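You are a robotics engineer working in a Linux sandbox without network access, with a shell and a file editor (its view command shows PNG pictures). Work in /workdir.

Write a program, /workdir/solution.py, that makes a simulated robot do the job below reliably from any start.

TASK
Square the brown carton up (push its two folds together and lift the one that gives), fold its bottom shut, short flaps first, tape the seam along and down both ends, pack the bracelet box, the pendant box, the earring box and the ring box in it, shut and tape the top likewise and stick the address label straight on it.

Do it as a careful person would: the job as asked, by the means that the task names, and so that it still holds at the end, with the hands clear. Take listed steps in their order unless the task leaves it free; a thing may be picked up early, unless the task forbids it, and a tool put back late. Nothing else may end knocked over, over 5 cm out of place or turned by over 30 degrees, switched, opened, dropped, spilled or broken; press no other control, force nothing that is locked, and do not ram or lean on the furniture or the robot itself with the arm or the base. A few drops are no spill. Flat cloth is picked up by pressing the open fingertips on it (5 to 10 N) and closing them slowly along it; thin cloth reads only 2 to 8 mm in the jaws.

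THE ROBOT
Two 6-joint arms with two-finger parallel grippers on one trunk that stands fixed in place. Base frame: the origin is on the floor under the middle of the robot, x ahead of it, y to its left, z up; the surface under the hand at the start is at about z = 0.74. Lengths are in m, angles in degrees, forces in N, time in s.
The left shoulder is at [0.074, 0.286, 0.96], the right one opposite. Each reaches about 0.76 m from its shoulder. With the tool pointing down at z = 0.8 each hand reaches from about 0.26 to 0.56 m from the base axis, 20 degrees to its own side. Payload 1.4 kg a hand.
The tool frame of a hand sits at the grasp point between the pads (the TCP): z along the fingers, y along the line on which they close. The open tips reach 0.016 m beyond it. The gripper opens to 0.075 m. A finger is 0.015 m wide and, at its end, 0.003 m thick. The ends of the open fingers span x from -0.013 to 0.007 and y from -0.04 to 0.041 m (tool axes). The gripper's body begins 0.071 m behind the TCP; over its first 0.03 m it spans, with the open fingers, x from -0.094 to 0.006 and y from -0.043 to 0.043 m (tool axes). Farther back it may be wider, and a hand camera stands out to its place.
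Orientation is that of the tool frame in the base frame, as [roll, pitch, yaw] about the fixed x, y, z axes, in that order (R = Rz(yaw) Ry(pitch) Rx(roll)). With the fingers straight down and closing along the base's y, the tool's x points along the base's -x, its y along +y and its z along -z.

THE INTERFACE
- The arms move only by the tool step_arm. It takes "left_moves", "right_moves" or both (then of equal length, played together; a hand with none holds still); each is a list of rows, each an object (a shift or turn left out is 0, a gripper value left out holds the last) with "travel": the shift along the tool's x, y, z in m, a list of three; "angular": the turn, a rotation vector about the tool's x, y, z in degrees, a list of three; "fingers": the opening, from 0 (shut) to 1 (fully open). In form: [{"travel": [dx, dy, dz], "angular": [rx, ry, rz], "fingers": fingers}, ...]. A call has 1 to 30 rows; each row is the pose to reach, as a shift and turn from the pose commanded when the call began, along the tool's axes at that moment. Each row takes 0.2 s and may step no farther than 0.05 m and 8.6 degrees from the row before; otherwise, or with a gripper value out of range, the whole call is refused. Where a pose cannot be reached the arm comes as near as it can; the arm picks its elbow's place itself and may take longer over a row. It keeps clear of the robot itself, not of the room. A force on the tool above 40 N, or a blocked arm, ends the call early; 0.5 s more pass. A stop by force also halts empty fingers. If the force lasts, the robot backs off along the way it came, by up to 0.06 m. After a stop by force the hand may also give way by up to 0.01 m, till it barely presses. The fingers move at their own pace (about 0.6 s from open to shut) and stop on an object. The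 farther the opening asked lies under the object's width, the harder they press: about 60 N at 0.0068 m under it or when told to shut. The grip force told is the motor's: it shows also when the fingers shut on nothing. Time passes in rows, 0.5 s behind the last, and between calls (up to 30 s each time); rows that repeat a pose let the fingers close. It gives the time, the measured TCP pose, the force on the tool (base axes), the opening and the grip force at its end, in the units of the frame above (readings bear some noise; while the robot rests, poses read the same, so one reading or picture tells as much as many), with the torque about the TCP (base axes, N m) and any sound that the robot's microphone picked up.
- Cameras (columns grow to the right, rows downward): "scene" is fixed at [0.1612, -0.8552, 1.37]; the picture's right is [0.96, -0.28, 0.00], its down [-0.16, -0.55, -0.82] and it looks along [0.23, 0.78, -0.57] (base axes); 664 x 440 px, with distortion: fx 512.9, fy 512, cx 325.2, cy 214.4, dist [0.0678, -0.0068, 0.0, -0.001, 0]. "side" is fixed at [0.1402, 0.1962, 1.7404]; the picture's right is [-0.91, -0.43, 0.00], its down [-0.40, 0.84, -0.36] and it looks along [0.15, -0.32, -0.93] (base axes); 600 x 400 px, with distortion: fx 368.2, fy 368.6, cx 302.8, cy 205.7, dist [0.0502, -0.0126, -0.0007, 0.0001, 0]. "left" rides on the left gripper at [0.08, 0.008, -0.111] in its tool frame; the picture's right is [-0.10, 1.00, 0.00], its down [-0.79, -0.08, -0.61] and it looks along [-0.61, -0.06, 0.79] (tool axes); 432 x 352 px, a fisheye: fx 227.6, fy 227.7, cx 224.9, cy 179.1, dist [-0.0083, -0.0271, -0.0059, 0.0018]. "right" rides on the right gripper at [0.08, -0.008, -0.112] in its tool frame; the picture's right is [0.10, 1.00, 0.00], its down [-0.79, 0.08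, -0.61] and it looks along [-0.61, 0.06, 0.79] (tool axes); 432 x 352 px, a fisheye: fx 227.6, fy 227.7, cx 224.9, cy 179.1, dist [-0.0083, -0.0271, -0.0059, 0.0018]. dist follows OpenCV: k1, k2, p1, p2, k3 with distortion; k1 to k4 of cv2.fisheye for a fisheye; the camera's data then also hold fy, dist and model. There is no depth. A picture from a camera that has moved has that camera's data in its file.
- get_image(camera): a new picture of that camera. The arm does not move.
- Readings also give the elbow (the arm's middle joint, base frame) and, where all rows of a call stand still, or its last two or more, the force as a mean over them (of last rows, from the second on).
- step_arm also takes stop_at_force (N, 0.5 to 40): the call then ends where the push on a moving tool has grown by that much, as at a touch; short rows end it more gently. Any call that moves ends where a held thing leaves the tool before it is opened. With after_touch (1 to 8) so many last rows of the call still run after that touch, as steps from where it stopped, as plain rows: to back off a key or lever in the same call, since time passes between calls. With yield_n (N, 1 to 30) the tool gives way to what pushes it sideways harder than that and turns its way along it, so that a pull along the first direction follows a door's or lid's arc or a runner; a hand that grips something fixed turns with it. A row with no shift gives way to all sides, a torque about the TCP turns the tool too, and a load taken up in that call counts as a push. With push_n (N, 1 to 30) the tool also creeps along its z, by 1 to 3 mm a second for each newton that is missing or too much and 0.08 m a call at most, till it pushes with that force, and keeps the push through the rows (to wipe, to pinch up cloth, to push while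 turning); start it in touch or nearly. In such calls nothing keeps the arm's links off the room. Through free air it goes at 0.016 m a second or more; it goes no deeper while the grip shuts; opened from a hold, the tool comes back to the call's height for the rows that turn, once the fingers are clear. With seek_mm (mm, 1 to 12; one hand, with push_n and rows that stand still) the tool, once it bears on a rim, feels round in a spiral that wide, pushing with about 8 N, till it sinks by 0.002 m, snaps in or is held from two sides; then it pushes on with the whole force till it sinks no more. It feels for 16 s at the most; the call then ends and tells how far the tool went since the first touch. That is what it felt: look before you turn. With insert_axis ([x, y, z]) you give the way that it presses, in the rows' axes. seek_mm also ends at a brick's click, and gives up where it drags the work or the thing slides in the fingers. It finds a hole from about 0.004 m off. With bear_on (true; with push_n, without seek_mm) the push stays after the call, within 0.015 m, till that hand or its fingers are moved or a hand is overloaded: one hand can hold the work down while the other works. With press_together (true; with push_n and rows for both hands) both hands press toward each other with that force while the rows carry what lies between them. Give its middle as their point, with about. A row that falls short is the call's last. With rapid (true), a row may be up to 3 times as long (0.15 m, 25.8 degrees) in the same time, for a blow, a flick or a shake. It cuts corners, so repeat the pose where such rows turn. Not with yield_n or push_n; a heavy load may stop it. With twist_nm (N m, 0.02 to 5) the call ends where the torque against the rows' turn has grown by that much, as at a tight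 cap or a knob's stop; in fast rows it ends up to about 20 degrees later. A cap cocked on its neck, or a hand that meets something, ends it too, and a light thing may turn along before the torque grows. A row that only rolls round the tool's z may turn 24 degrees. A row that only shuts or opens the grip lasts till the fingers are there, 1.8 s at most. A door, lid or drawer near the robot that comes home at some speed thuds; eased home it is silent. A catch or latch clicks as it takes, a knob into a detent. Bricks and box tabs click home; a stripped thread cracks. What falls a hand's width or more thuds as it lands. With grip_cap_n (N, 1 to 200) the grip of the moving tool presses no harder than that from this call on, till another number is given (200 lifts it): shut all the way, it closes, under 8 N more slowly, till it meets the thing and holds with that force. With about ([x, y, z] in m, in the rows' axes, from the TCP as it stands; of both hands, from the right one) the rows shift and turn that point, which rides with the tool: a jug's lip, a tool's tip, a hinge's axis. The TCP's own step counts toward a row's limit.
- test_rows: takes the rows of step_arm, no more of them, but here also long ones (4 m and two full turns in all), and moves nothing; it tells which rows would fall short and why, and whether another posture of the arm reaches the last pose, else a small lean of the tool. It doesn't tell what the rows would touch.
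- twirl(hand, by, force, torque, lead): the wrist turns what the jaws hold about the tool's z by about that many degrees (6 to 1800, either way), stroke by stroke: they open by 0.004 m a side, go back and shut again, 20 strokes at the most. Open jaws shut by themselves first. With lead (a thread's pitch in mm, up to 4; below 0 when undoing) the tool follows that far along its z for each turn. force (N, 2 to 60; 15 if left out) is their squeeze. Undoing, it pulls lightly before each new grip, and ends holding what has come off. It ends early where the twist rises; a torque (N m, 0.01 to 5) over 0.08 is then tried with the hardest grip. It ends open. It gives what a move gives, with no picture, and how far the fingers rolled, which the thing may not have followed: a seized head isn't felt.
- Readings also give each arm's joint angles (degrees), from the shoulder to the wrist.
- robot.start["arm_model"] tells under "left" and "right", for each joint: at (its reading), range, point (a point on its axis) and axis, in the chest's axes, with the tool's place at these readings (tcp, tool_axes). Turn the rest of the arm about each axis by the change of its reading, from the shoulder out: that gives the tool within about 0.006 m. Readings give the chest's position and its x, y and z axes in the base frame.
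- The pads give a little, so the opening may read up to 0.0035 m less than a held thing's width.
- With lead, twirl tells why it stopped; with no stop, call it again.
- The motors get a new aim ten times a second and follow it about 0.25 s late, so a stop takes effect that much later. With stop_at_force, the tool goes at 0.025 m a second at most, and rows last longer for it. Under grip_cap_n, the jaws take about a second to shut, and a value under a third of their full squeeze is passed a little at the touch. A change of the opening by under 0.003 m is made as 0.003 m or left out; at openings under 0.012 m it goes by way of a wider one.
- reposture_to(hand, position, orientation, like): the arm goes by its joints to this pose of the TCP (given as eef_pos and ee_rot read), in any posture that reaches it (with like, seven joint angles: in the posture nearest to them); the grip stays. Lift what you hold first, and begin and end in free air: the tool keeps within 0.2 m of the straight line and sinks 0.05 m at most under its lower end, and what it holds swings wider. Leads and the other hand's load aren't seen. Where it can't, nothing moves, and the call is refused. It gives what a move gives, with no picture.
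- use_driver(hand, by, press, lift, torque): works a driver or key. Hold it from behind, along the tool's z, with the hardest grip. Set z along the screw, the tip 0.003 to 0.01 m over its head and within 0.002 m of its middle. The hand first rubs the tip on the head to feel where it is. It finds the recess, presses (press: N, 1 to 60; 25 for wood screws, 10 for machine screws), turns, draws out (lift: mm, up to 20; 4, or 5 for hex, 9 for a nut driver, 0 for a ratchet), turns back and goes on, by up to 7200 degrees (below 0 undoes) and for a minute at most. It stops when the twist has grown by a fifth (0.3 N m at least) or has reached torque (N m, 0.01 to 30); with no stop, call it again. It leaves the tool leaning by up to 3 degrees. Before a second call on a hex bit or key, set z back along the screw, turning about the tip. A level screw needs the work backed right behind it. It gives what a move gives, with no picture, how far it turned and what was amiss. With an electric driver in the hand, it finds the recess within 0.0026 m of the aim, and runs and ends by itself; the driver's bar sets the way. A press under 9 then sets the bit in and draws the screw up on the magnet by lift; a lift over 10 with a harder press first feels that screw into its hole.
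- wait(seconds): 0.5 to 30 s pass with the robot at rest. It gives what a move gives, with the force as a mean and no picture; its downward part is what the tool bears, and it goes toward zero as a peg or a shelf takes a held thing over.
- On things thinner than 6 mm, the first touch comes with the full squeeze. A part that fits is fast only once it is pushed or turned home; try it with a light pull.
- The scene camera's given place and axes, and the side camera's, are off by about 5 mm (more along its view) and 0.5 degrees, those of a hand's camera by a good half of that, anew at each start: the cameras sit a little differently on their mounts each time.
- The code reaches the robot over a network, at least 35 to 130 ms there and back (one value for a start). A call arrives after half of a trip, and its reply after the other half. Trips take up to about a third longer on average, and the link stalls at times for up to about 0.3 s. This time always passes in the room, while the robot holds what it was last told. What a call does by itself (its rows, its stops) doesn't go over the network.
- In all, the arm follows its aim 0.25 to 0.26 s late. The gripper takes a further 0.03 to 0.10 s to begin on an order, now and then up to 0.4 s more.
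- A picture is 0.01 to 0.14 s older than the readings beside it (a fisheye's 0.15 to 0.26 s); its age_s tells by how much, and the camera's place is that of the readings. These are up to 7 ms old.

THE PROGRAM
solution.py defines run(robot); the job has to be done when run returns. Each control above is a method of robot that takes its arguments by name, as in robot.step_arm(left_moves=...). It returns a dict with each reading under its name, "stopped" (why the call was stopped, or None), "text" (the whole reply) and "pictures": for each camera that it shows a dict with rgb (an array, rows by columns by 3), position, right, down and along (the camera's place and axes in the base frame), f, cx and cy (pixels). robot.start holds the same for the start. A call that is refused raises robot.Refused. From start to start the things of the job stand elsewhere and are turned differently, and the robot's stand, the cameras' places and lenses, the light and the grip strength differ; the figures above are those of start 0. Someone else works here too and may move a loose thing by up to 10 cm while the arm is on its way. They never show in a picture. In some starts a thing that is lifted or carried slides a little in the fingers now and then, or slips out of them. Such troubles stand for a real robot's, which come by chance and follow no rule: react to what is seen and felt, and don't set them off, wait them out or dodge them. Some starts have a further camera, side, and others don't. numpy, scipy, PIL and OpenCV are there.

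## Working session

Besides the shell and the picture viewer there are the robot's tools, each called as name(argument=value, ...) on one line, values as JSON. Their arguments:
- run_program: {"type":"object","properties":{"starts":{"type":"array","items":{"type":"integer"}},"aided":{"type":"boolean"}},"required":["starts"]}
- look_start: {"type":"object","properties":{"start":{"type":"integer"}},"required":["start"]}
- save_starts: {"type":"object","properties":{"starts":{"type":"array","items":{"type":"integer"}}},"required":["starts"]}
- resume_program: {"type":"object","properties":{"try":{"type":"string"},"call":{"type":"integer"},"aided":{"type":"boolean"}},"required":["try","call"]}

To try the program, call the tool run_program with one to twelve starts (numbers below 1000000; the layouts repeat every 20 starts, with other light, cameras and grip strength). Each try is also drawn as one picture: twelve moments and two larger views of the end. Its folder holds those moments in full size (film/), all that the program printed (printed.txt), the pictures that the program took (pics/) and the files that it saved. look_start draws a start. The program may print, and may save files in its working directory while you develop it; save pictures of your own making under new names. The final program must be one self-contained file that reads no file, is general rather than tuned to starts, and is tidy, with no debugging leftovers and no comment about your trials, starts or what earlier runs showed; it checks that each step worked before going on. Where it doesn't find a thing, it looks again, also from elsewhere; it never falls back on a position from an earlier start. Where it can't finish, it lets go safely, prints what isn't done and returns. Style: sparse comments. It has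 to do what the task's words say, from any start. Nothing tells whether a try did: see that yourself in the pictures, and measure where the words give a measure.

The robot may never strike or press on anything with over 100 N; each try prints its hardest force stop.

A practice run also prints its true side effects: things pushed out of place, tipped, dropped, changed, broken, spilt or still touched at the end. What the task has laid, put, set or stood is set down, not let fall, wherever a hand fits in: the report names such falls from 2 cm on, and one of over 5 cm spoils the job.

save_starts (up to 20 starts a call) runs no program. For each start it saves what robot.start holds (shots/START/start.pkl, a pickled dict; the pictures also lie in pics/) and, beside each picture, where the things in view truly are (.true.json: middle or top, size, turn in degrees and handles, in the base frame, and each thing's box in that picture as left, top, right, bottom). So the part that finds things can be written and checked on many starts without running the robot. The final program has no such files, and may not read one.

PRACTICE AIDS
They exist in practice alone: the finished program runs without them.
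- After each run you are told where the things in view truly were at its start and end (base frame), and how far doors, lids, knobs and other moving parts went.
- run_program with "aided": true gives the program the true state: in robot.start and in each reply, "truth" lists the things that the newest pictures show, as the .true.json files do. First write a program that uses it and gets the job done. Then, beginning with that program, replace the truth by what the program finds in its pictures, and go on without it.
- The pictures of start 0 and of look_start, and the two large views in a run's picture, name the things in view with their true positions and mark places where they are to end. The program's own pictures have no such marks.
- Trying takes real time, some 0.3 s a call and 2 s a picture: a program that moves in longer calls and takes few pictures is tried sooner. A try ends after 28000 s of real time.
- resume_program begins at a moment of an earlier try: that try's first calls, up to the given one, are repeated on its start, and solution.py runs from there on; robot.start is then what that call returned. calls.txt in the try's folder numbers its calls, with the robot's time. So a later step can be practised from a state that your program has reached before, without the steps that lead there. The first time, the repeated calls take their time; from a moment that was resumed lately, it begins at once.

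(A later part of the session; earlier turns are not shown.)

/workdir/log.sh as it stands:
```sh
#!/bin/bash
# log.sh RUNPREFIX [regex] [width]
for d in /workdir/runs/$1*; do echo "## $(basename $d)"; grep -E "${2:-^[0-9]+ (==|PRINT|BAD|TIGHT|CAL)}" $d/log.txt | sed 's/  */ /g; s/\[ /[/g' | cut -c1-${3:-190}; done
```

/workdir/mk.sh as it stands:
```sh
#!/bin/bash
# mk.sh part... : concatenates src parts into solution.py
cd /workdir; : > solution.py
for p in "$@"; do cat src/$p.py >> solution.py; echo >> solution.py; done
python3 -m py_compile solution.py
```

run_program(starts=[17,0,2,6,13,9], aided=true)

```text
start 17: the program ran to its end; ended at 1 s after 2 calls; force stops 0; side effects: none; picture: runs/072_start17/film.png
truly, at the start (base frame, m): brown carton middle [0.468, -0.131, 0.742], turned -91.0 degrees; bracelet box middle [0.666, -0.05, 0.753], turned 44.0 degrees; brown carton inside top [0.426, -0.131, 0.813], turned -91.0 degrees; pendant box middle [0.543, 0.116, 0.755], turned 130.0 degrees; earring box middle [0.398, 0.126, 0.754], turned -22.0 degrees; ring box middle [0.356, 0.236, 0.759], turned -83.0 degrees; address label middle [0.639, 0.101, 0.815], turned -88.0 degrees; brown carton front bottom flap middle [0.384, -0.13, 0.742], turned to 0.0 degrees (shut 90.0, open 0.0); brown carton left bottom flap middle [0.389, -0.1, 0.748], turned to 0.0 degrees (shut 90.0, open 0.0); brown carton back bottom flap middle [0.382, -0.27, 0.751], turned to 0.0 degrees (shut 90.0, open 0.0); care box middle [0.475, 0.455, 0.755], turned -90.0 degrees; brown carton left wall middle [0.469, -0.101, 0.748], turned to 2.0 degrees (shut 90.0, open 0.0); brown carton right bottom flap middle [0.386, -0.3, 0.744], turned to -0.0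 degrees (shut 90.0, open 0.0); brown carton back wall middle [0.466, -0.271, 0.751], turned to 178.0 degrees (shut 90.0, open 0.0); brown carton right wall middle [0.466, -0.302, 0.744], turned to 2.0 degrees (shut 90.0, open 0.0); brown carton left top flap middle [0.549, -0.103, 0.748], turned to 0.0 degrees (shut 90.0, open 0.0)
truly, at the end (base frame, m): brown carton middle [0.468, -0.131, 0.742], turned -91.0 degrees; bracelet box middle [0.666, -0.05, 0.753], turned 44.0 degrees; brown carton inside top [0.426, -0.131, 0.813], turned -91.0 degrees; pendant box middle [0.543, 0.116, 0.755], turned 130.0 degrees; earring box middle [0.398, 0.126, 0.754], turned -22.0 degrees; ring box middle [0.356, 0.236, 0.759], turned -83.0 degrees; address label middle [0.639, 0.101, 0.815], turned -88.0 degrees; brown carton front bottom flap middle [0.384, -0.13, 0.742], turned to 0.0 degrees (shut 90.0, open 0.0); brown carton left bottom flap middle [0.389, -0.1, 0.748], turned to 0.0 degrees (shut 90.0, open 0.0); brown carton back bottom flap middle [0.382, -0.27, 0.751], turned to 0.0 degrees (shut 90.0, open 0.0); care box middle [0.475, 0.455, 0.755], turned -90.0 degrees; brown carton left wall middle [0.469, -0.101, 0.748], turned to 2.0 degrees (shut 90.0, open 0.0); brown carton right bottom flap middle [0.386, -0.3, 0.744], turned to -0.0 degrees (shut 90.0, open 0.0); brown carton back wall middle [0.466, -0.271, 0.751], turned to 178.0 degrees (shut 90.0, open 0.0); brown carton right wall middle [0.466, -0.302, 0.744], turned to 2.0 degrees (shut 90.0, open 0.0); brown carton left top flap middle [0.549, -0.103, 0.748], turned to 0.0 degrees (shut 90.0, open 0.0)
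truly, parts that move: brown carton front bottom flap turns from 90 (shut) to 0 (open) degrees: 0 at the start, 0 to 0 on the way, 0 at the end; brown carton left bottom flap turns from 90 (shut) to 0 (open) degrees: 0 at the start, 0 to 0 on the way, 0 at the end; brown carton back bottom flap turns from 90 (shut) to 0 (open) degrees: 0 at the start, 0 to 0 on the way, 0 at the end; brown carton left wall turns from 90 (shut) to 0 (open) degrees: 2 at the start, 2 to 2 on the way, 2 at the end; brown carton right bottom flap turns from 90 (shut) to 0 (open) degrees: -0 at the start, -0 to -0 on the way, -0 at the end; brown carton back wall turns from 90 (shut) to 0 (open) degrees: 178 at the start, 178 to 178 on the way, 178 at the end; brown carton right wall turns from 90 (shut) to 0 (open) degrees: 2 at the start, 2 to 2 on the way, 2 at the end; brown carton left top flap turns from 90 (shut) to 0 (open) degrees: 0 at the start, 0 to 0 on the way, 0 at the end
[0] ~~~^^^^^^
  File "solution.py", line 2335, in survey
    views = _survey(room)
  File "solution.py", line 1159, in survey
    flat = room.things['carton'] = find_flat(room)
                                   ~~~~~~~~~^^^^^^
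  File "solution.py", line 1146, in find_flat
    views += room.pictures(every=True)
             ~~~~~~~~~~~~~^^^^^^^^^^^^
  File "solution.py", line 1035, in pictures
    self.latest[camera] = now, self.develop(self.arms.look(camera))
                                            ~~~~~~~~~~~~~~^^^^^^^^
  File "solution.py", line 2284, in look
    view = _look(self, camera); view.call = self.robot.calls
  File "solution.py", line 305, in look
    view = View(self.robot.get_image(camera=camera)['pictures'][camera])
                ~~~~~~~~~~~~~~~~~~~~^^^^^^^^^^^^^^^
  File "solution.py", line 2205, in g
    NOW['t'] = r['time']
               ~^^^^^^^^
KeyError: 'time'

start 0: the program ran to its end; ended at 1 s after 2 calls; force stops 0; side effects: none; picture: runs/072_start0/film.png
truly, at the start (base frame, m): brown carton middle [0.32, -0.175, 0.742], turned -82.0 degrees; bracelet box middle [0.547, -0.076, 0.753], turned 70.0 degrees; brown carton inside top [0.278, -0.181, 0.813], turned -82.0 degrees; pendant box middle [0.292, 0.188, 0.755], turned 79.0 degrees; earring box middle [0.271, -0.025, 0.754], turned -85.0 degrees; ring box middle [0.353, 0.105, 0.759], turned -112.0 degrees; address label middle [0.505, 0.125, 0.815], turned -80.0 degrees; brown carton left wall middle [0.316, -0.145, 0.748], turned to 2.0 degrees (shut 90.0, open 0.0); brown carton back wall middle [0.338, -0.314, 0.751], turned to 178.0 degrees (shut 90.0, open 0.0); brown carton front top flap middle [0.403, -0.164, 0.742], turned to 0.0 degrees (shut 90.0, open 0.0); brown carton left top flap middle [0.395, -0.134, 0.748], turned to 0.0 degrees (shut 90.0, open 0.0); brown carton front bottom flap middle [0.237, -0.186, 0.742], turned to 0.0 degrees (shut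 90.0, open 0.0); brown carton left bottom flap middle [0.236, -0.156, 0.748], turned to 0.0 degrees (shut 90.0, open 0.0); brown carton back top flap middle [0.421, -0.302, 0.751], turned to 0.0 degrees (shut 90.0, open 0.0); brown carton back bottom flap middle [0.255, -0.325, 0.751], turned to 0.0 degrees (shut 90.0, open 0.0); brown carton right wall middle [0.342, -0.344, 0.744], turned to 2.0 degrees (shut 90.0, open 0.0)
truly, at the end (base frame, m): brown carton middle [0.32, -0.175, 0.742], turned -82.0 degrees; bracelet box middle [0.547, -0.076, 0.753], turned 70.0 degrees; brown carton inside top [0.278, -0.181, 0.813], turned -82.0 degrees; pendant box middle [0.292, 0.188, 0.755], turned 79.0 degrees; earring box middle [0.271, -0.025, 0.754], turned -85.0 degrees; ring box middle [0.353, 0.105, 0.759], turned -112.0 degrees; address label middle [0.505, 0.125, 0.815], turned -80.0 degrees; brown carton left wall middle [0.316, -0.145, 0.748], turned to 2.0 degrees (shut 90.0, open 0.0); brown carton back wall middle [0.338, -0.314, 0.751], turned to 178.0 degrees (shut 90.0, open 0.0); brown carton front top flap middle [0.403, -0.164, 0.742], turned to 0.0 degrees (shut 90.0, open 0.0); brown carton left top flap middle [0.395, -0.134, 0.748], turned to 0.0 degrees (shut 90.0, open 0.0); brown carton front bottom flap middle [0.237, -0.186, 0.742], turned to 0.0 degrees (shut 90.0, open 0.0); brown carton left bottom flap middle [0.236, -0.156, 0.748], turned to 0.0 degrees (shut 90.0, open 0.0); brown carton back top flap middle [0.421, -0.302, 0.751], turned to 0.0 degrees (shut 90.0, open 0.0); brown carton back bottom flap middle [0.255, -0.325, 0.751], turned to 0.0 degrees (shut 90.0, open 0.0); brown carton right wall middle [0.342, -0.344, 0.744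], turned to 2.0 degrees (shut 90.0, open 0.0)
truly, parts that move: brown carton left wall turns from 90 (shut) to 0 (open) degrees: 2 at the start, 2 to 2 on the way, 2 at the end; brown carton back wall turns from 90 (shut) to 0 (open) degrees: 178 at the start, 178 to 178 on the way, 178 at the end; brown carton front top flap turns from 90 (shut) to 0 (open) degrees: 0 at the start, 0 to 0 on the way, 0 at the end; brown carton left top flap turns from 90 (shut) to 0 (open) degrees: 0 at the start, 0 to 0 on the way, 0 at the end; brown carton front bottom flap turns from 90 (shut) to 0 (open) degrees: 0 at the start, 0 to 0 on the way, 0 at the end; brown carton left bottom flap turns from 90 (shut) to 0 (open) degrees: 0 at the start, 0 to 0 on the way, 0 at the end; brown carton back top flap turns from 90 (shut) to 0 (open) degrees: 0 at the start, 0 to 0 on the way, 0 at the end; brown carton back bottom flap turns from 90 (shut) to 0 (open) degrees: 0 at the start, 0 to 0 on the way, 0 at the end
[0] ~~~^^^^^^
  File "solution.py", line 2335, in survey
    views = _survey(room)
  File "solution.py", line 1159, in survey
    flat = room.things['carton'] = find_flat(room)
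                                   ~~~~~~~~~^^^^^^
  File "solution.py", line 1146, in find_flat
    views += room.pictures(every=True)
             ~~~~~~~~~~~~~^^^^^^^^^^^^
  File "solution.py", line 1035, in pictures
    self.latest[camera] = now, self.develop(self.arms.look(camera))
                                            ~~~~~~~~~~~~~~^^^^^^^^
  File "solution.py", line 2284, in look
    view = _look(self, camera); view.call = self.robot.calls
  File "solution.py", line 305, in look
    view = View(self.robot.get_image(camera=camera)['pictures'][camera])
                ~~~~~~~~~~~~~~~~~~~~^^^^^^^^^^^^^^^
  File "solution.py", line 2205, in g
    NOW['t'] = r['time']
               ~^^^^^^^^
KeyError: 'time'

start 2: the program ran to its end; ended at 1 s after 2 calls; force stops 0; side effects: none; picture: runs/072_start2/film.png
truly, at the start (base frame, m): brown carton middle [0.318, -0.079, 0.742], turned -108.0 degrees; bracelet box middle [0.496, -0.176, 0.753], turned 27.0 degrees; brown carton inside top [0.278, -0.066, 0.813], turned -108.0 degrees; pendant box middle [0.208, 0.223, 0.755], turned -54.0 degrees; earring box middle [0.356, 0.223, 0.754], turned -62.0 degrees; ring box middle [0.274, 0.103, 0.759], turned -108.0 degrees; address label middle [0.485, 0.142, 0.815], turned -94.0 degrees; brown carton left wall middle [0.327, -0.05, 0.748], turned to 2.0 degrees (shut 90.0, open 0.0); brown carton back wall middle [0.275, -0.212, 0.751], turned to 178.0 degrees (shut 90.0, open 0.0); brown carton front top flap middle [0.397, -0.105, 0.742], turned to 0.0 degrees (shut 90.0, open 0.0); brown carton left top flap middle [0.403, -0.075, 0.748], turned to 0.0 degrees (shut 90.0, open 0.0); brown carton front bottom flap middle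 [0.238, -0.053, 0.742], turned to 0.0 degrees (shut 90.0, open 0.0); brown carton left bottom flap middle [0.251, -0.026, 0.748], turned to 0.0 degrees (shut 90.0, open 0.0); brown carton back top flap middle [0.354, -0.238, 0.751], turned to 0.0 degrees (shut 90.0, open 0.0); brown carton back bottom flap middle [0.195, -0.186, 0.751], turned to 0.0 degrees (shut 90.0, open 0.0); label feeder middle [0.518, 0.14, 0.777], turned -94.0 degrees
truly, at the end (base frame, m): brown carton middle [0.318, -0.079, 0.742], turned -108.0 degrees; bracelet box middle [0.496, -0.176, 0.753], turned 27.0 degrees; brown carton inside top [0.278, -0.066, 0.813], turned -108.0 degrees; pendant box middle [0.208, 0.223, 0.755], turned -54.0 degrees; earring box middle [0.356, 0.223, 0.754], turned -62.0 degrees; ring box middle [0.274, 0.103, 0.759], turned -108.0 degrees; address label middle [0.485, 0.142, 0.815], turned -94.0 degrees; brown carton left wall middle [0.327, -0.05, 0.748], turned to 2.0 degrees (shut 90.0, open 0.0); brown carton back wall middle [0.275, -0.212, 0.751], turned to 178.0 degrees (shut 90.0, open 0.0); brown carton front top flap middle [0.397, -0.105, 0.742], turned to 0.0 degrees (shut 90.0, open 0.0); brown carton left top flap middle [0.403, -0.075, 0.748], turned to 0.0 degrees (shut 90.0, open 0.0); brown carton front bottom flap middle [0.238, -0.053, 0.742], turned to 0.0 degrees (shut 90.0, open 0.0); brown carton left bottom flap middle [0.251, -0.026, 0.748], turned to 0.0 degrees (shut 90.0, open 0.0); brown carton back top flap middle [0.354, -0.238, 0.751], turned to 0.0 degrees (shut 90.0, open 0.0); brown carton back bottom flap middle [0.195, -0.186, 0.751], turned to 0.0 degrees (shut 90.0, open 0.0); label feeder middle [0.518, 0.14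, 0.777], turned -94.0 degrees
truly, parts that move: brown carton left wall turns from 90 (shut) to 0 (open) degrees: 2 at the start, 2 to 2 on the way, 2 at the end; brown carton back wall turns from 90 (shut) to 0 (open) degrees: 178 at the start, 178 to 178 on the way, 178 at the end; brown carton front top flap turns from 90 (shut) to 0 (open) degrees: 0 at the start, 0 to 0 on the way, 0 at the end; brown carton left top flap turns from 90 (shut) to 0 (open) degrees: 0 at the start, 0 to 0 on the way, 0 at the end; brown carton front bottom flap turns from 90 (shut) to 0 (open) degrees: 0 at the start, 0 to 0 on the way, 0 at the end; brown carton left bottom flap turns from 90 (shut) to 0 (open) degrees: 0 at the start, 0 to 0 on the way, 0 at the end; brown carton back top flap turns from 90 (shut) to 0 (open) degrees: 0 at the start, 0 to 0 on the way, 0 at the end; brown carton back bottom flap turns from 90 (shut) to 0 (open) degrees: 0 at the start, 0 to 0 on the way, 0 at the end
[0] ~~~^^^^^^
  File "solution.py", line 2335, in survey
    views = _survey(room)
  File "solution.py", line 1159, in survey
    flat = room.things['carton'] = find_flat(room)
                                   ~~~~~~~~~^^^^^^
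  File "solution.py", line 1146, in find_flat
    views += room.pictures(every=True)
             ~~~~~~~~~~~~~^^^^^^^^^^^^
  File "solution.py", line 1035, in pictures
    self.latest[camera] = now, self.develop(self.arms.look(camera))
                                            ~~~~~~~~~~~~~~^^^^^^^^
  File "solution.py", line 2284, in look
    view = _look(self, camera); view.call = self.robot.calls
  File "solution.py", line 305, in look
    view = View(self.robot.get_image(camera=camera)['pictures'][camera])
                ~~~~~~~~~~~~~~~~~~~~^^^^^^^^^^^^^^^
  File "solution.py", line 2205, in g
    NOW['t'] = r['time']
               ~^^^^^^^^
KeyError: 'time'

start 6: the program ran to its end; ended at 1 s after 2 calls; force stops 0; side effects: none; picture: runs/072_start6/film.png
truly, at the start (base frame, m): bracelet box middle [0.647, -0.183, 0.753], turned 74.0 degrees; brown carton inside top [0.423, -0.02, 0.813], turned -90.0 degrees; pendant box middle [0.446, 0.216, 0.755], turned -179.0 degrees; earring box middle [0.628, 0.05, 0.754], turned -37.0 degrees; ring box middle [0.332, 0.187, 0.759], turned 105.0 degrees; address label middle [0.598, 0.185, 0.815], turned -90.0 degrees; brown carton back bottom flap middle [0.381, -0.16, 0.751], turned to 0.0 degrees (shut 90.0, open 0.0); brown carton front bottom flap middle [0.381, -0.02, 0.742], turned to 0.0 degrees (shut 90.0, open 0.0); brown carton left bottom flap middle [0.385, 0.01, 0.748], turned to 0.0 degrees (shut 90.0, open 0.0); brown carton right bottom flap middle [0.385, -0.19, 0.744], turned to -0.0 degrees (shut 90.0, open 0.0); brown carton back wall middle [0.465, -0.16, 0.751], turned to 178.0 degrees (shut 90.0, open 0.0); brown carton left wall middle [0.465, 0.01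, 0.748], turned to 2.0 degrees (shut 90.0, open 0.0); brown carton right wall middle [0.465, -0.19, 0.744], turned to 2.0 degrees (shut 90.0, open 0.0); brown carton back top flap middle [0.549, -0.16, 0.751], turned to 0.0 degrees (shut 90.0, open 0.0); brown carton front top flap middle [0.549, -0.02, 0.742], turned to 0.0 degrees (shut 90.0, open 0.0); brown carton left top flap middle [0.545, 0.01, 0.748], turned to 0.0 degrees (shut 90.0, open 0.0)
truly, at the end (base frame, m): bracelet box middle [0.647, -0.183, 0.753], turned 74.0 degrees; brown carton inside top [0.423, -0.02, 0.813], turned -90.0 degrees; pendant box middle [0.446, 0.216, 0.755], turned -179.0 degrees; earring box middle [0.628, 0.05, 0.754], turned -37.0 degrees; ring box middle [0.332, 0.187, 0.759], turned 105.0 degrees; address label middle [0.598, 0.185, 0.815], turned -90.0 degrees; brown carton back bottom flap middle [0.381, -0.16, 0.751], turned to 0.0 degrees (shut 90.0, open 0.0); brown carton front bottom flap middle [0.381, -0.02, 0.742], turned to 0.0 degrees (shut 90.0, open 0.0); brown carton left bottom flap middle [0.385, 0.01, 0.748], turned to 0.0 degrees (shut 90.0, open 0.0); brown carton right bottom flap middle [0.385, -0.19, 0.744], turned to -0.0 degrees (shut 90.0, open 0.0); brown carton back wall middle [0.465, -0.16, 0.751], turned to 178.0 degrees (shut 90.0, open 0.0); brown carton left wall middle [0.465, 0.01, 0.748], turned to 2.0 degrees (shut 90.0, open 0.0); brown carton right wall middle [0.465, -0.19, 0.744], turned to 2.0 degrees (shut 90.0, open 0.0); brown carton back top flap middle [0.549, -0.16, 0.751], turned to 0.0 degrees (shut 90.0, open 0.0); brown carton front top flap middle [0.549, -0.02, 0.742], turned to 0.0 degrees (shut 90.0, open 0.0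); brown carton left top flap middle [0.545, 0.01, 0.748], turned to 0.0 degrees (shut 90.0, open 0.0)
truly, parts that move: brown carton back bottom flap turns from 90 (shut) to 0 (open) degrees: 0 at the start, 0 to 0 on the way, 0 at the end; brown carton front bottom flap turns from 90 (shut) to 0 (open) degrees: 0 at the start, 0 to 0 on the way, 0 at the end; brown carton left bottom flap turns from 90 (shut) to 0 (open) degrees: 0 at the start, 0 to 0 on the way, 0 at the end; brown carton right bottom flap turns from 90 (shut) to 0 (open) degrees: -0 at the start, -0 to -0 on the way, -0 at the end; brown carton back wall turns from 90 (shut) to 0 (open) degrees: 178 at the start, 178 to 178 on the way, 178 at the end; brown carton left wall turns from 90 (shut) to 0 (open) degrees: 2 at the start, 2 to 2 on the way, 2 at the end; brown carton right wall turns from 90 (shut) to 0 (open) degrees: 2 at the start, 2 to 2 on the way, 2 at the end; brown carton back top flap turns from 90 (shut) to 0 (open) degrees: 0 at the start, 0 to 0 on the way, 0 at the end
[0] ~~~^^^^^^
  File "solution.py", line 2335, in survey
    views = _survey(room)
  File "solution.py", line 1159, in survey
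    flat = room.things['carton'] = find_flat(room)
                                   ~~~~~~~~~^^^^^^
  File "solution.py", line 1146, in find_flat
    views += room.pictures(every=True)
             ~~~~~~~~~~~~~^^^^^^^^^^^^
  File "solution.py", line 1035, in pictures
    self.latest[camera] = now, self.develop(self.arms.look(camera))
                                            ~~~~~~~~~~~~~~^^^^^^^^
  File "solution.py", line 2284, in look
    view = _look(self, camera); view.call = self.robot.calls
  File "solution.py", line 305, in look
    view = View(self.robot.get_image(camera=camera)['pictures'][camera])
                ~~~~~~~~~~~~~~~~~~~~^^^^^^^^^^^^^^^
  File "solution.py", line 2205, in g
    NOW['t'] = r['time']
               ~^^^^^^^^
KeyError: 'time'

start 13: the program ran to its end; ended at 1 s after 2 calls; force stops 0; side effects: none; picture: runs/072_start13/film.png
truly, at the start (base frame, m): brown carton middle [0.315, -0.07, 0.742], turned -90.0 degrees; bracelet box middle [0.511, -0.198, 0.753], turned 160.0 degrees; brown carton inside top [0.273, -0.07, 0.813], turned -90.0 degrees; pendant box middle [0.492, -0.004, 0.755], turned -122.0 degrees; earring box middle [0.367, 0.262, 0.754], turned 177.0 degrees; ring box middle [0.205, 0.209, 0.759], turned 5.0 degrees; address label middle [0.448, 0.135, 0.815], turned -90.0 degrees; brown carton left bottom flap middle [0.235, -0.04, 0.748], turned to 0.0 degrees (shut 90.0, open 0.0); brown carton front bottom flap middle [0.231, -0.07, 0.742], turned to 0.0 degrees (shut 90.0, open 0.0); brown carton left wall middle [0.315, -0.04, 0.748], turned to 2.0 degrees (shut 90.0, open 0.0); brown carton back bottom flap middle [0.231, -0.21, 0.751], turned to 0.0 degrees (shut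 90.0, open 0.0); brown carton back wall middle [0.315, -0.21, 0.751], turned to 178.0 degrees (shut 90.0, open 0.0); brown carton left top flap middle [0.395, -0.04, 0.748], turned to 0.0 degrees (shut 90.0, open 0.0); brown carton front top flap middle [0.399, -0.07, 0.742], turned to 0.0 degrees (shut 90.0, open 0.0); label feeder middle [0.481, 0.135, 0.777], turned -90.0 degrees; brown carton back top flap middle [0.399, -0.21, 0.751], turned to 0.0 degrees (shut 90.0, open 0.0)
truly, at the end (base frame, m): brown carton middle [0.315, -0.07, 0.742], turned -90.0 degrees; bracelet box middle [0.511, -0.198, 0.753], turned 160.0 degrees; brown carton inside top [0.273, -0.07, 0.813], turned -90.0 degrees; pendant box middle [0.492, -0.004, 0.755], turned -122.0 degrees; earring box middle [0.367, 0.262, 0.754], turned 177.0 degrees; ring box middle [0.205, 0.209, 0.759], turned 5.0 degrees; address label middle [0.448, 0.135, 0.815], turned -90.0 degrees; brown carton left bottom flap middle [0.235, -0.04, 0.748], turned to 0.0 degrees (shut 90.0, open 0.0); brown carton front bottom flap middle [0.231, -0.07, 0.742], turned to 0.0 degrees (shut 90.0, open 0.0); brown carton left wall middle [0.315, -0.04, 0.748], turned to 2.0 degrees (shut 90.0, open 0.0); brown carton back bottom flap middle [0.231, -0.21, 0.751], turned to 0.0 degrees (shut 90.0, open 0.0); brown carton back wall middle [0.315, -0.21, 0.751], turned to 178.0 degrees (shut 90.0, open 0.0); brown carton left top flap middle [0.395, -0.04, 0.748], turned to 0.0 degrees (shut 90.0, open 0.0); brown carton front top flap middle [0.399, -0.07, 0.742], turned to 0.0 degrees (shut 90.0, open 0.0); label feeder middle [0.481, 0.135, 0.777], turned -90.0 degrees; brown carton back top flap middle [0.399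, -0.21, 0.751], turned to 0.0 degrees (shut 90.0, open 0.0)
truly, parts that move: brown carton left bottom flap turns from 90 (shut) to 0 (open) degrees: 0 at the start, 0 to 0 on the way, 0 at the end; brown carton front bottom flap turns from 90 (shut) to 0 (open) degrees: 0 at the start, 0 to 0 on the way, 0 at the end; brown carton left wall turns from 90 (shut) to 0 (open) degrees: 2 at the start, 2 to 2 on the way, 2 at the end; brown carton back bottom flap turns from 90 (shut) to 0 (open) degrees: 0 at the start, 0 to 0 on the way, 0 at the end; brown carton back wall turns from 90 (shut) to 0 (open) degrees: 178 at the start, 178 to 178 on the way, 178 at the end; brown carton left top flap turns from 90 (shut) to 0 (open) degrees: 0 at the start, 0 to 0 on the way, 0 at the end; brown carton front top flap turns from 90 (shut) to 0 (open) degrees: 0 at the start, 0 to 0 on the way, 0 at the end; brown carton back top flap turns from 90 (shut) to 0 (open) degrees: 0 at the start, 0 to 0 on the way, 0 at the end
[0] ~~~^^^^^^
  File "solution.py", line 2335, in survey
    views = _survey(room)
  File "solution.py", line 1159, in survey
    flat = room.things['carton'] = find_flat(room)
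                                   ~~~~~~~~~^^^^^^
  File "solution.py", line 1146, in find_flat
    views += room.pictures(every=True)
             ~~~~~~~~~~~~~^^^^^^^^^^^^
  File "solution.py", line 1035, in pictures
    self.latest[camera] = now, self.develop(self.arms.look(camera))
                                            ~~~~~~~~~~~~~~^^^^^^^^
  File "solution.py", line 2284, in look
    view = _look(self, camera); view.call = self.robot.calls
  File "solution.py", line 305, in look
    view = View(self.robot.get_image(camera=camera)['pictures'][camera])
                ~~~~~~~~~~~~~~~~~~~~^^^^^^^^^^^^^^^
  File "solution.py", line 2205, in g
    NOW['t'] = r['time']
               ~^^^^^^^^
KeyError: 'time'

start 9: the program ran to its end; ended at 1 s after 2 calls; force stops 0; side effects: none; picture: runs/072_start9/film.png
truly, at the start (base frame, m): bracelet box middle [0.537, -0.121, 0.753], turned -98.0 degrees; brown carton inside top [0.34, -0.037, 0.813], turned -99.0 degrees; pendant box middle [0.326, 0.285, 0.755], turned -139.0 degrees; earring box middle [0.567, -0.006, 0.754], turned -116.0 degrees; ring box middle [0.275, 0.166, 0.759], turned -162.0 degrees; address label middle [0.478, 0.196, 0.815], turned -88.0 degrees; brown carton back bottom flap middle [0.278, -0.169, 0.751], turned to 0.0 degrees (shut 90.0, open 0.0); brown carton front bottom flap middle [0.299, -0.031, 0.742], turned to 0.0 degrees (shut 90.0, open 0.0); brown carton left bottom flap middle [0.307, -0.002, 0.748], turned to 0.0 degrees (shut 90.0, open 0.0); brown carton right bottom flap middle [0.278, -0.2, 0.744], turned to -0.0 degrees (shut 90.0, open 0.0); brown carton back wall middle [0.361, -0.182, 0.751], turned to 178.0 degrees (shut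 90.0, open 0.0); brown carton left wall middle [0.386, -0.014, 0.748], turned to 2.0 degrees (shut 90.0, open 0.0); brown carton right wall middle [0.357, -0.212, 0.744], turned to 2.0 degrees (shut 90.0, open 0.0); label feeder middle [0.511, 0.198, 0.777], turned -88.0 degrees; brown carton left top flap middle [0.465, -0.026, 0.748], turned to 0.0 degrees (shut 90.0, open 0.0); brown carton back top flap middle [0.444, -0.194, 0.751], turned to 0.0 degrees (shut 90.0, open 0.0)
truly, at the end (base frame, m): bracelet box middle [0.537, -0.121, 0.753], turned -98.0 degrees; brown carton inside top [0.34, -0.037, 0.813], turned -99.0 degrees; pendant box middle [0.326, 0.285, 0.755], turned -139.0 degrees; earring box middle [0.567, -0.006, 0.754], turned -116.0 degrees; ring box middle [0.275, 0.166, 0.759], turned -162.0 degrees; address label middle [0.478, 0.196, 0.815], turned -88.0 degrees; brown carton back bottom flap middle [0.278, -0.169, 0.751], turned to 0.0 degrees (shut 90.0, open 0.0); brown carton front bottom flap middle [0.299, -0.031, 0.742], turned to 0.0 degrees (shut 90.0, open 0.0); brown carton left bottom flap middle [0.307, -0.002, 0.748], turned to 0.0 degrees (shut 90.0, open 0.0); brown carton right bottom flap middle [0.278, -0.2, 0.744], turned to -0.0 degrees (shut 90.0, open 0.0); brown carton back wall middle [0.361, -0.182, 0.751], turned to 178.0 degrees (shut 90.0, open 0.0); brown carton left wall middle [0.386, -0.014, 0.748], turned to 2.0 degrees (shut 90.0, open 0.0); brown carton right wall middle [0.357, -0.212, 0.744], turned to 2.0 degrees (shut 90.0, open 0.0); label feeder middle [0.511, 0.198, 0.777], turned -88.0 degrees; brown carton left top flap middle [0.465, -0.026, 0.748], turned to 0.0 degrees (shut 90.0, open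 0.0); brown carton back top flap middle [0.444, -0.194, 0.751], turned to 0.0 degrees (shut 90.0, open 0.0)
truly, parts that move: brown carton back bottom flap turns from 90 (shut) to 0 (open) degrees: 0 at the start, 0 to 0 on the way, 0 at the end; brown carton front bottom flap turns from 90 (shut) to 0 (open) degrees: 0 at the start, 0 to 0 on the way, 0 at the end; brown carton left bottom flap turns from 90 (shut) to 0 (open) degrees: 0 at the start, 0 to 0 on the way, 0 at the end; brown carton right bottom flap turns from 90 (shut) to 0 (open) degrees: -0 at the start, -0 to -0 on the way, -0 at the end; brown carton back wall turns from 90 (shut) to 0 (open) degrees: 178 at the start, 178 to 178 on the way, 178 at the end; brown carton left wall turns from 90 (shut) to 0 (open) degrees: 2 at the start, 2 to 2 on the way, 2 at the end; brown carton right wall turns from 90 (shut) to 0 (open) degrees: 2 at the start, 2 to 2 on the way, 2 at the end; brown carton left top flap turns from 90 (shut) to 0 (open) degrees: 0 at the start, 0 to 0 on the way, 0 at the end
[0] ~~~^^^^^^
  File "solution.py", line 2335, in survey
    views = _survey(room)
  File "solution.py", line 1159, in survey
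    flat = room.things['carton'] = find_flat(room)
                                   ~~~~~~~~~^^^^^^
  File "solution.py", line 1146, in find_flat
    views += room.pictures(every=True)
             ~~~~~~~~~~~~~^^^^^^^^^^^^
  File "solution.py", line 1035, in pictures
    self.latest[camera] = now, self.develop(self.arms.look(camera))
                                            ~~~~~~~~~~~~~~^^^^^^^^
  File "solution.py", line 2284, in look
    view = _look(self, camera); view.call = self.robot.calls
  File "solution.py", line 305, in look
    view = View(self.robot.get_image(camera=camera)['pictures'][camera])
                ~~~~~~~~~~~~~~~~~~~~^^^^^^^^^^^^^^^
  File "solution.py", line 2205, in g
    NOW['t'] = r['time']
               ~^^^^^^^^
KeyError: 'time'
```

```bash
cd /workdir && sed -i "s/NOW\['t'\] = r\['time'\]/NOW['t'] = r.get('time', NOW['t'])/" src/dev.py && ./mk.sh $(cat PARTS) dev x
```

```text
(no output)
```

run_program(starts=[17,13], aided=true)

```text
start 17: the program ran to its end; ended at 226 s after 145 calls; force stops 0; side effects: none; picture: runs/073_start17/film.png
truly, at the start (base frame, m): brown carton middle [0.468, -0.131, 0.742], turned -91.0 degrees; bracelet box middle [0.666, -0.05, 0.753], turned 44.0 degrees; brown carton inside top [0.426, -0.131, 0.813], turned -91.0 degrees; pendant box middle [0.543, 0.116, 0.755], turned 130.0 degrees; earring box middle [0.398, 0.126, 0.754], turned -22.0 degrees; ring box middle [0.356, 0.236, 0.759], turned -83.0 degrees; address label middle [0.639, 0.101, 0.815], turned -88.0 degrees; brown carton front bottom flap middle [0.384, -0.13, 0.742], turned to 0.0 degrees (shut 90.0, open 0.0); brown carton left bottom flap middle [0.389, -0.1, 0.748], turned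 to 0.0 degrees (shut 90.0, open 0.0); brown carton back bottom flap middle [0.382, -0.27, 0.751], turned to 0.0 degrees (shut 90.0, open 0.0); care box middle [0.475, 0.455, 0.755], turned -90.0 degrees; brown carton left wall middle [0.469, -0.101, 0.748], turned to 2.0 degrees (shut 90.0, open 0.0); brown carton right bottom flap middle [0.386, -0.3, 0.744], turned to -0.0 degrees (shut 90.0, open 0.0); brown carton back wall middle [0.466, -0.271, 0.751], turned to 178.0 degrees (shut 90.0, open 0.0); brown carton right wall middle [0.466, -0.302, 0.744], turned to 2.0 degrees (shut 90.0, open 0.0); brown carton left top flap middle [0.549, -0.103, 0.748], turned to 0.0 degrees (shut 90.0, open 0.0)
truly, at the end (base frame, m): brown carton middle [0.339, -0.182, 0.859], turned -65.0 degrees; bracelet box middle [0.666, -0.05, 0.753], turned 44.0 degrees; brown carton inside top [0.404, -0.151, 0.901], turned -65.0 degrees; pendant box middle [0.543, 0.116, 0.755], turned 130.0 degrees; earring box middle [0.398, 0.126, 0.754], turned -22.0 degrees; ring box middle [0.356, 0.236, 0.759], turned -83.0 degrees; address label middle [0.639, 0.101, 0.815], turned -88.0 degrees; brown carton right bottom flap middle [0.449, -0.245, 0.939], turned to 1.3 degrees (shut 90.0, open 0.0); brown carton front bottom flap middle [0.339, -0.182, 0.943], turned to -0.0 degrees (shut 90.0, open 0.0); care box middle [0.475, 0.455, 0.755], turned -90.0 degrees; brown carton right wall middle [0.449, -0.245, 0.859], turned to 87.6 degrees (shut 90.0, open 0.0); brown carton back bottom flap middle [0.472, -0.125, 0.943], turned to -1.3 degrees (shut 90.0, open 0.0); brown carton left bottom flap middle [0.362, -0.061, 0.939], turned to 0.1 degrees (shut 90.0, open 0.0); red tape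 gun middle [0.472, -0.505, 0.769], turned 25.0 degrees; brown carton left wall middle [0.362, -0.061, 0.859], turned to 87.6 degrees (shut 90.0, open 0.0); brown carton right top flap middle [0.449, -0.245, 0.779], turned to -0.0 degrees (shut 90.0, open 0.0)
truly, parts that move: brown carton front bottom flap turns from 90 (shut) to 0 (open) degrees: 0 at the start, -0.1 to 0 on the way, -0 at the end; brown carton left bottom flap turns from 90 (shut) to 0 (open) degrees: 0 at the start, 0 to 0.1 on the way, 0.1 at the end; brown carton back bottom flap turns from 90 (shut) to 0 (open) degrees: 0 at the start, -1.8 to 0 on the way, -1.3 at the end; brown carton left wall turns from 90 (shut) to 0 (open) degrees: 2 at the start, 2 to 135 on the way, 87.6 at the end; brown carton right bottom flap turns from 90 (shut) to 0 (open) degrees: -0 at the start, -0.1 to 5.7 on the way, 1.3 at the end; brown carton back wall turns from 90 (shut) to 0 (open) degrees: 178 at the start, 45 to 178 on the way, 92.4 at the end; brown carton right wall turns from 90 (shut) to 0 (open) degrees: 2 at the start, 2 to 135 on the way, 87.6 at the end; brown carton left top flap turns from 90 (shut) to 0 (open) degrees: 0 at the start, 0 to 0 on the way, -0 at the end
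[224] DONE 1

start 13: the program ran to its end; ended at 246 s after 199 calls; force stops 0; side effects: none; picture: runs/073_start13/film.png
truly, at the start (base frame, m): brown carton middle [0.315, -0.07, 0.742], turned -90.0 degrees; bracelet box middle [0.511, -0.198, 0.753], turned 160.0 degrees; brown carton inside top [0.273, -0.07, 0.813], turned -90.0 degrees; pendant box middle [0.492, -0.004, 0.755], turned -122.0 degrees; earring box middle [0.367, 0.262, 0.754], turned 177.0 degrees; ring box middle [0.205, 0.209, 0.759], turned 5.0 degrees; address label middle [0.448, 0.135, 0.815], turned -90.0 degrees; brown carton left bottom flap middle [0.235, -0.04, 0.748], turned to 0.0 degrees (shut 90.0, open 0.0); brown carton front bottom flap middle [0.231, -0.07, 0.742], turned to 0.0 degrees (shut 90.0, open 0.0); brown carton left wall middle [0.315, -0.04, 0.748], turned to 2.0 degrees (shut 90.0, open 0.0); brown carton back bottom flap middle [0.231, -0.21, 0.751], turned to 0.0 degrees (shut 90.0, open 0.0); brown carton back wall middle [0.315, -0.21, 0.751], turned to 178.0 degrees (shut 90.0, open 0.0); brown carton left top flap middle [0.395, -0.04, 0.748], turned to 0.0 degrees (shut 90.0, open 0.0); brown carton front top flap middle [0.399, -0.07, 0.742], turned to 0.0 degrees (shut 90.0, open 0.0); label feeder middle [0.481, 0.135, 0.777], turned -90.0 degrees; brown carton back top flap middle [0.399, -0.21, 0.751], turned to 0.0 degrees (shut 90.0, open 0.0)
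truly, at the end (base frame, m): brown carton middle [0.315, -0.07, 0.742], turned -90.0 degrees; bracelet box middle [0.286, 0.095, 0.753], turned 2.0 degrees; brown carton inside top [0.272, -0.07, 0.813], turned -90.0 degrees; pendant box middle [0.482, -0.019, 0.755], turned -123.0 degrees; earring box middle [0.367, 0.262, 0.754], turned 177.0 degrees; ring box middle [0.205, 0.209, 0.759], turned 5.0 degrees; address label middle [0.448, 0.135, 0.815], turned -90.0 degrees; care box middle [0.325, 0.505, 0.755], turned -90.0 degrees; label feeder middle [0.481, 0.135, 0.777], turned -90.0 degrees; red tape gun middle [0.369, -0.518, 0.769], turned 16.0 degrees; brown carton left bottom flap middle [0.235, -0.04, 0.748], turned to 0.0 degrees (shut 90.0, open 0.0); brown carton left wall middle [0.314, -0.04, 0.748], turned to 2.0 degrees (shut 90.0, open 0.0)
truly, parts that move: brown carton left bottom flap turns from 90 (shut) to 0 (open) degrees: 0 at the start, 0 to 0 on the way, 0 at the end; brown carton front bottom flap turns from 90 (shut) to 0 (open) degrees: 0 at the start, 0 to 0 on the way, 0 at the end; brown carton left wall turns from 90 (shut) to 0 (open) degrees: 2 at the start, 2 to 2 on the way, 2 at the end; brown carton back bottom flap turns from 90 (shut) to 0 (open) degrees: 0 at the start, 0 to 0 on the way, 0 at the end; brown carton back wall turns from 90 (shut) to 0 (open) degrees: 178 at the start, 178 to 178 on the way, 178 at the end; brown carton left top flap turns from 90 (shut) to 0 (open) degrees: 0 at the start, 0 to 0 on the way, 0 at the end; brown carton front top flap turns from 90 (shut) to 0 (open) degrees: 0 at the start, 0 to 0 on the way, 0 at the end; brown carton back top flap turns from 90 (shut) to 0 (open)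 degrees: 0 at the start, 0 to 0 on the way, 0 at the end
[68] move_gun: there is no room to take the tape gun
[162] square: the pendant box was missed
[199] square: the pendant box was missed
[233] square: the pendant box was missed
[245] STOPPED in square the carton up - the pendant box was missed
```

```bash
cd /workdir && ./log.sh 073 '^[0-9]+ +(==|PRINT|BAD|TIGHT|CAL|see|grip|TEXT)' | head -90; tail -6 /tmp/mon.txt
```

```text
## 073_start13
0 == take_stock call 0 cpu 0 
57 CAL [0.1 0.3 -1.1 -2.1 2.3 -4.5] [-0.2 0.2 0.2 -4.9 -2.7 -3. ] cart Ly(331,-65) -90 [2] s0.79 c0.84 d3.4
57 == move_gun call 44 cpu 8 
57 TIGHT move the tape gun 4
68 see take_gun tape Gu(371,-418) 6 s0.62 c0.88 d1.5 ERR(-22,-5) -1.0 z0.769 tilt0
68 BAD take_gun tape Gu(371,-418) 6 s0.62 c0.88 d1.5 ERR(-22,-5) -1.0 z0.769 tilt0
68 TIGHT take the tape gun -9
68 PRINT move_gun: there is no room to take the tape gun
80 TIGHT move the tape gun -1
80 TIGHT take the tape gun -1
85 see take_gun tape Gu(369,-418) 7 s0.69 c0.91 d1.5 ERR(-20,-5) -2.1 z0.769 tilt0
85 BAD take_gun tape Gu(369,-418) 7 s0.69 c0.91 d1.5 ERR(-20,-5) -2.1 z0.769 tilt0
101 see move_gun tape Gu(393,-516) 17 s0.60 c0.92 d1.5 ERR(-24,-2) -0.7 z0.769 tilt0
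101 BAD move_gun tape Gu(393,-516) 17 s0.60 c0.92 d1.5 ERR(-24,-2) -0.7 z0.769 tilt0
101 == square call 81 cpu 10 K(315,-140,6) yaw-90 up(-0,0) sk2 b[-,-0,0,0] t[-,-0,0,-]
105 see square cart Ly(335,-69) -90 [2] s0.98 c0.92 d2.5
105 see make_room cart Ly(335,-69) -90 [2] s0.98 c0.92 d2.5
105 TIGHT square the carton 4
115 see take brac Bo(531,-191) -19 s0.90 c0.77 d1.2 ERR(-20,-7) -0.8 z0.753 tilt0
115 BAD take brac Bo(531,-191) -19 s0.90 c0.77 d1.2 ERR(-20,-7) -0.8 z0.753 tilt0
118 see take brac Bo(534,-192) -20 s0.93 c0.83 d1.3 ERR(-23,-6) -0.0 z0.753 tilt0
118 BAD take brac Bo(534,-192) -20 s0.93 c0.83 d1.3 ERR(-23,-6) -0.0 z0.753 tilt0
132 grip put (15,-0,-3) [0. 0. -0.]
138 see relay brac Bo(298,102) -178 s0.93 c0.68 d1.2 ERR(-12,-7) 0.4 z0.753 tilt0
151 see take pend Bo(512,1) -33 s0.79 c0.73 d1.2 ERR(-20,-5) 1.5 z0.755 tilt0
151 BAD take pend Bo(512,1) -33 s0.79 c0.73 d1.2 ERR(-20,-5) 1.5 z0.755 tilt0
154 see take pend Bo(511,1) -32 s0.78 c0.75 d1.2 ERR(-19,-5) -0.1 z0.755 tilt0
154 BAD take pend Bo(511,1) -32 s0.78 c0.75 d1.2 ERR(-19,-5) -0.1 z0.755 tilt0
162 PRINT square: the pendant box was missed
175 see square cart Ly(332,-66) -90 [1] s0.98 c0.91 d2.5
175 see make_room cart Ly(332,-66) -90 [1] s0.98 c0.91 d2.5
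187 see take pend Bo(506,-12) -31 s0.85 c0.72 d1.2 ERR(-21,-3) 0.3 z0.755 tilt0
187 BAD take pend Bo(506,-12) -31 s0.85 c0.72 d1.2 ERR(-21,-3) 0.3 z0.755 tilt0
191 see take pend Bo(502,-12) -31 s0.83 c0.84 d1.2 ERR(-17,-3) -0.4 z0.755 tilt0
191 BAD take pend Bo(502,-12) -31 s0.83 c0.84 d1.2 ERR(-17,-3) -0.4 z0.755 tilt0
199 PRINT square: the pendant box was missed
212 see square cart Ly(334,-67) -89 [2] s0.97 c0.90 d2.6 ERR(-19,-3) -0.4 K(315,-140,6) yaw-90 up(-0,0) sk2 b[-,-,-,0] t[-,-,-,-]
212 BAD square cart Ly(334,-67) -89 [2] s0.97 c0.90 d2.6 ERR(-19,-3) -0.4 K(315,-140,6) yaw-90 up(-0,0) sk2 b[-,-,-,0] t[-,-,-,-]
212 see make_room cart Ly(334,-67) -89 [2] s0.97 c0.90 d2.6 ERR(-19,-3) -0.4 K(315,-140,6) yaw-90 up(-0,0) sk2 b[-,-,-,0] t[-,-,-,-]
212 BAD make_room cart Ly(334,-67) -89 [2] s0.97 c0.90 d2.6 ERR(-19,-3) -0.4 K(315,-140,6) yaw-90 up(-0,0) sk2 b[-,-,-,0] t[-,-,-,-]
223 see take pend Bo(500,-20) -30 s0.82 c0.83 d1.2 ERR(-19,-1) -0.2 z0.755 tilt0
223 BAD take pend Bo(500,-20) -30 s0.82 c0.83 d1.2 ERR(-19,-1) -0.2 z0.755 tilt0
228 see take pend Bo(500,-18) -30 s0.81 c0.71 d1.2 ERR(-19,-3) 0.2 z0.755 tilt0
228 BAD take pend Bo(500,-18) -30 s0.81 c0.71 d1.2 ERR(-19,-3) 0.2 z0.755 tilt0
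233 PRINT square: the pendant box was missed
245 PRINT STOPPED in square the carton up - the pendant box was missed
246 == end call 199 cpu 27 K(315,-140,6) yaw-90 up(-0,0) sk2 b[-,-,-,0] t[-,-,-,-]
## 073_start17
0 == take_stock call 0 cpu 0 
58 CAL [-1.3 0.2 -0.3 0.3 -0.6 2.6] [1. -0.3 0. -2.6 1.4 0.1] cart Ly(479,-126) -90 [2] s0.94 c0.82 d3.9
58 == move_gun call 44 cpu 7 
69 see take_gun tape Gu(526,-478) 23 s0.58 c0.81 d1.4 ERR(-17,-7) -2.1 z0.769 tilt0
69 BAD take_gun tape Gu(526,-478) 23 s0.58 c0.81 d1.4 ERR(-17,-7) -2.1 z0.769 tilt0
72 see take_gun tape Gu(522,-479) 23 s0.56 c0.81 d1.4 ERR(-13,-6) -2.2 z0.769 tilt0
85 see move_gun tape Gu(492,-504) 25 s0.62 c0.80 d1.6 ERR(-20,-1) 0.2 z0.769 tilt0
85 BAD move_gun tape Gu(492,-504) 25 s0.62 c0.80 d1.6 ERR(-20,-1) 0.2 z0.769 tilt0
85 == square call 70 cpu 9 K(467,-201,6) yaw-91 up(-0,0) sk2 b[0,-0,0,-] t[-,-,0,-]
89 see square cart Ly(478,-128) -91 [1] s0.97 c0.89 d2.4
89 see make_room cart Ly(478,-128) -91 [1] s0.97 c0.89 d2.4
101 see prise_open cart Ly(478,-131) -91 [3] s0.93 c0.89 d1.0 ERR(-10,-1) -0.0 K(467,-201,6) yaw-91 up(-0,0) sk2 b[0,-0,0,0] t[-,-0,0,0]
147 see square cart Ly(485,-126) -89 [58] s0.88 c0.85 d2.5 ERR(-9,-1) 0.1 K(477,-165,63) yaw-89 up(0,-0) sk57 b[-,1,-1,-] t[-,-0,0,-]
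157 see overfold cart Ly(488,-128) -89 [58] s0.89 c0.87 d1.0 ERR(-11,1) -0.2 K(477,-165,63) yaw-89 up(-0,-0) sk57 b[-0,1,-1,0] t[-,-0,0,-]
198 see square cart Ly(491,-119) -90 [92] s0.92 c0.84 d2.5 ERR(-8,-8) 0.1 K(483,-125,74) yaw-89 up(0,-0) sk92 b[-,1,-1,0] t[-,-,-,-]
198 == stand_up False call 127 cpu 12 K(483,-125,74) yaw-89 up(0,-0) sk92 b[-,1,-1,0] t[-,-,-,-]
198 see stand_up cart Ly(491,-119) -90 [92] s0.92 c0.84 d2.5 ERR(-8,-8) 0.1 K(483,-125,74) yaw-89 up(0,-0) sk92 b[-,1,-1,0] t[-,-,-,-]
207 see stand_up cart Ly(495,-124) -88 [92] s0.93 c0.82 d1.2 ERR(-12,-4) -1.7 K(483,-125,74) yaw-90 up(-0,-0) sk92 b[-0,1,-1,0] t[-,-0,0,-0]
224 see stand_up cart St(415,-147) -64 [88, 0, 1, 1, 1] s0.95 c0.87 d2.4 ERR(-10,-7) -0.8 K(405,-153,119) yaw-65 up(-0,-90) sk88 b[-0,1,-1,0] t[-,-0,-,-]
224 PRINT DONE 1
226 == end call 145 cpu 13 K(405,-153,119) yaw-65 up(-0,-90) sk88 b[-0,1,-1,0] t[-,-0,-,-]
15:22:30
Mem:            3984         287        3730          13         181        3697
 15:22:30 up 15:29,  0 users,  load average: 0.03, 0.17, 0.53
15:23:00
Mem:            3984         246        3805          13         113        3738
 15:23:00 up 15:30,  0 users,  load average: 0.02, 0.15, 0.51
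```

```bash
cd /workdir && ls runs/073_start13/pics/*.png | xargs -n1 basename | head -30 | tr '\n' ' '; ls runs/073_start13/pics/*.png | wc -l; head -16 runs/073_start13/calls.txt; grep -c get_image runs/073_start13/calls.txt; cat runs/073_start13/pics/$(ls runs/073_start13/pics | grep json | sed -n 12p) | head -c 600
```

```text
000_left.png 000_right.png 000_scene.png 000_side.png 001_scene.png 002_side.png 003_left.png 004_right.png 006_scene.png 007_side.png 011_left.png 013_left.png 016_left.png 018_left.png 021_left.png 023_left.png 026_left.png 030_right.png 032_right.png 035_right.png 037_right.png 040_right.png 042_right.png 044_right.png 047_scene.png 048_side.png 049_scene.png 050_side.png 051_left.png 052_right.png 85
1 0.1 s get_image
2 0.1 s get_image
3 0.2 s get_image
4 0.3 s get_image
5 4.9 s step_arm
6 5.0 s get_image
7 5.1 s get_image
8 10.7 s step_arm
9 12.4 s step_arm
10 12.5 s get_image
11 14.5 s step_arm
12 14.5 s get_image
13 17.1 s step_arm
14 17.1 s get_image
15 20.7 s step_arm
16 20.8 s get_image
81
{"position": [0.328, 0.0853, 1.011], "right": [0.7569, -0.4204, 0.5003], "down": [-0.5765, -0.069, 0.8142], "along": [-0.3078, -0.9047, -0.2946], "f": 227.6, "cx": 224.9, "cy": 179.1, "fy": 227.7, "dist": [-0.0083, -0.0271, -0.0059, 0.0018], "model": "fisheye", "age_s": 0.171}xargs: basename: terminated by signal 13
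```

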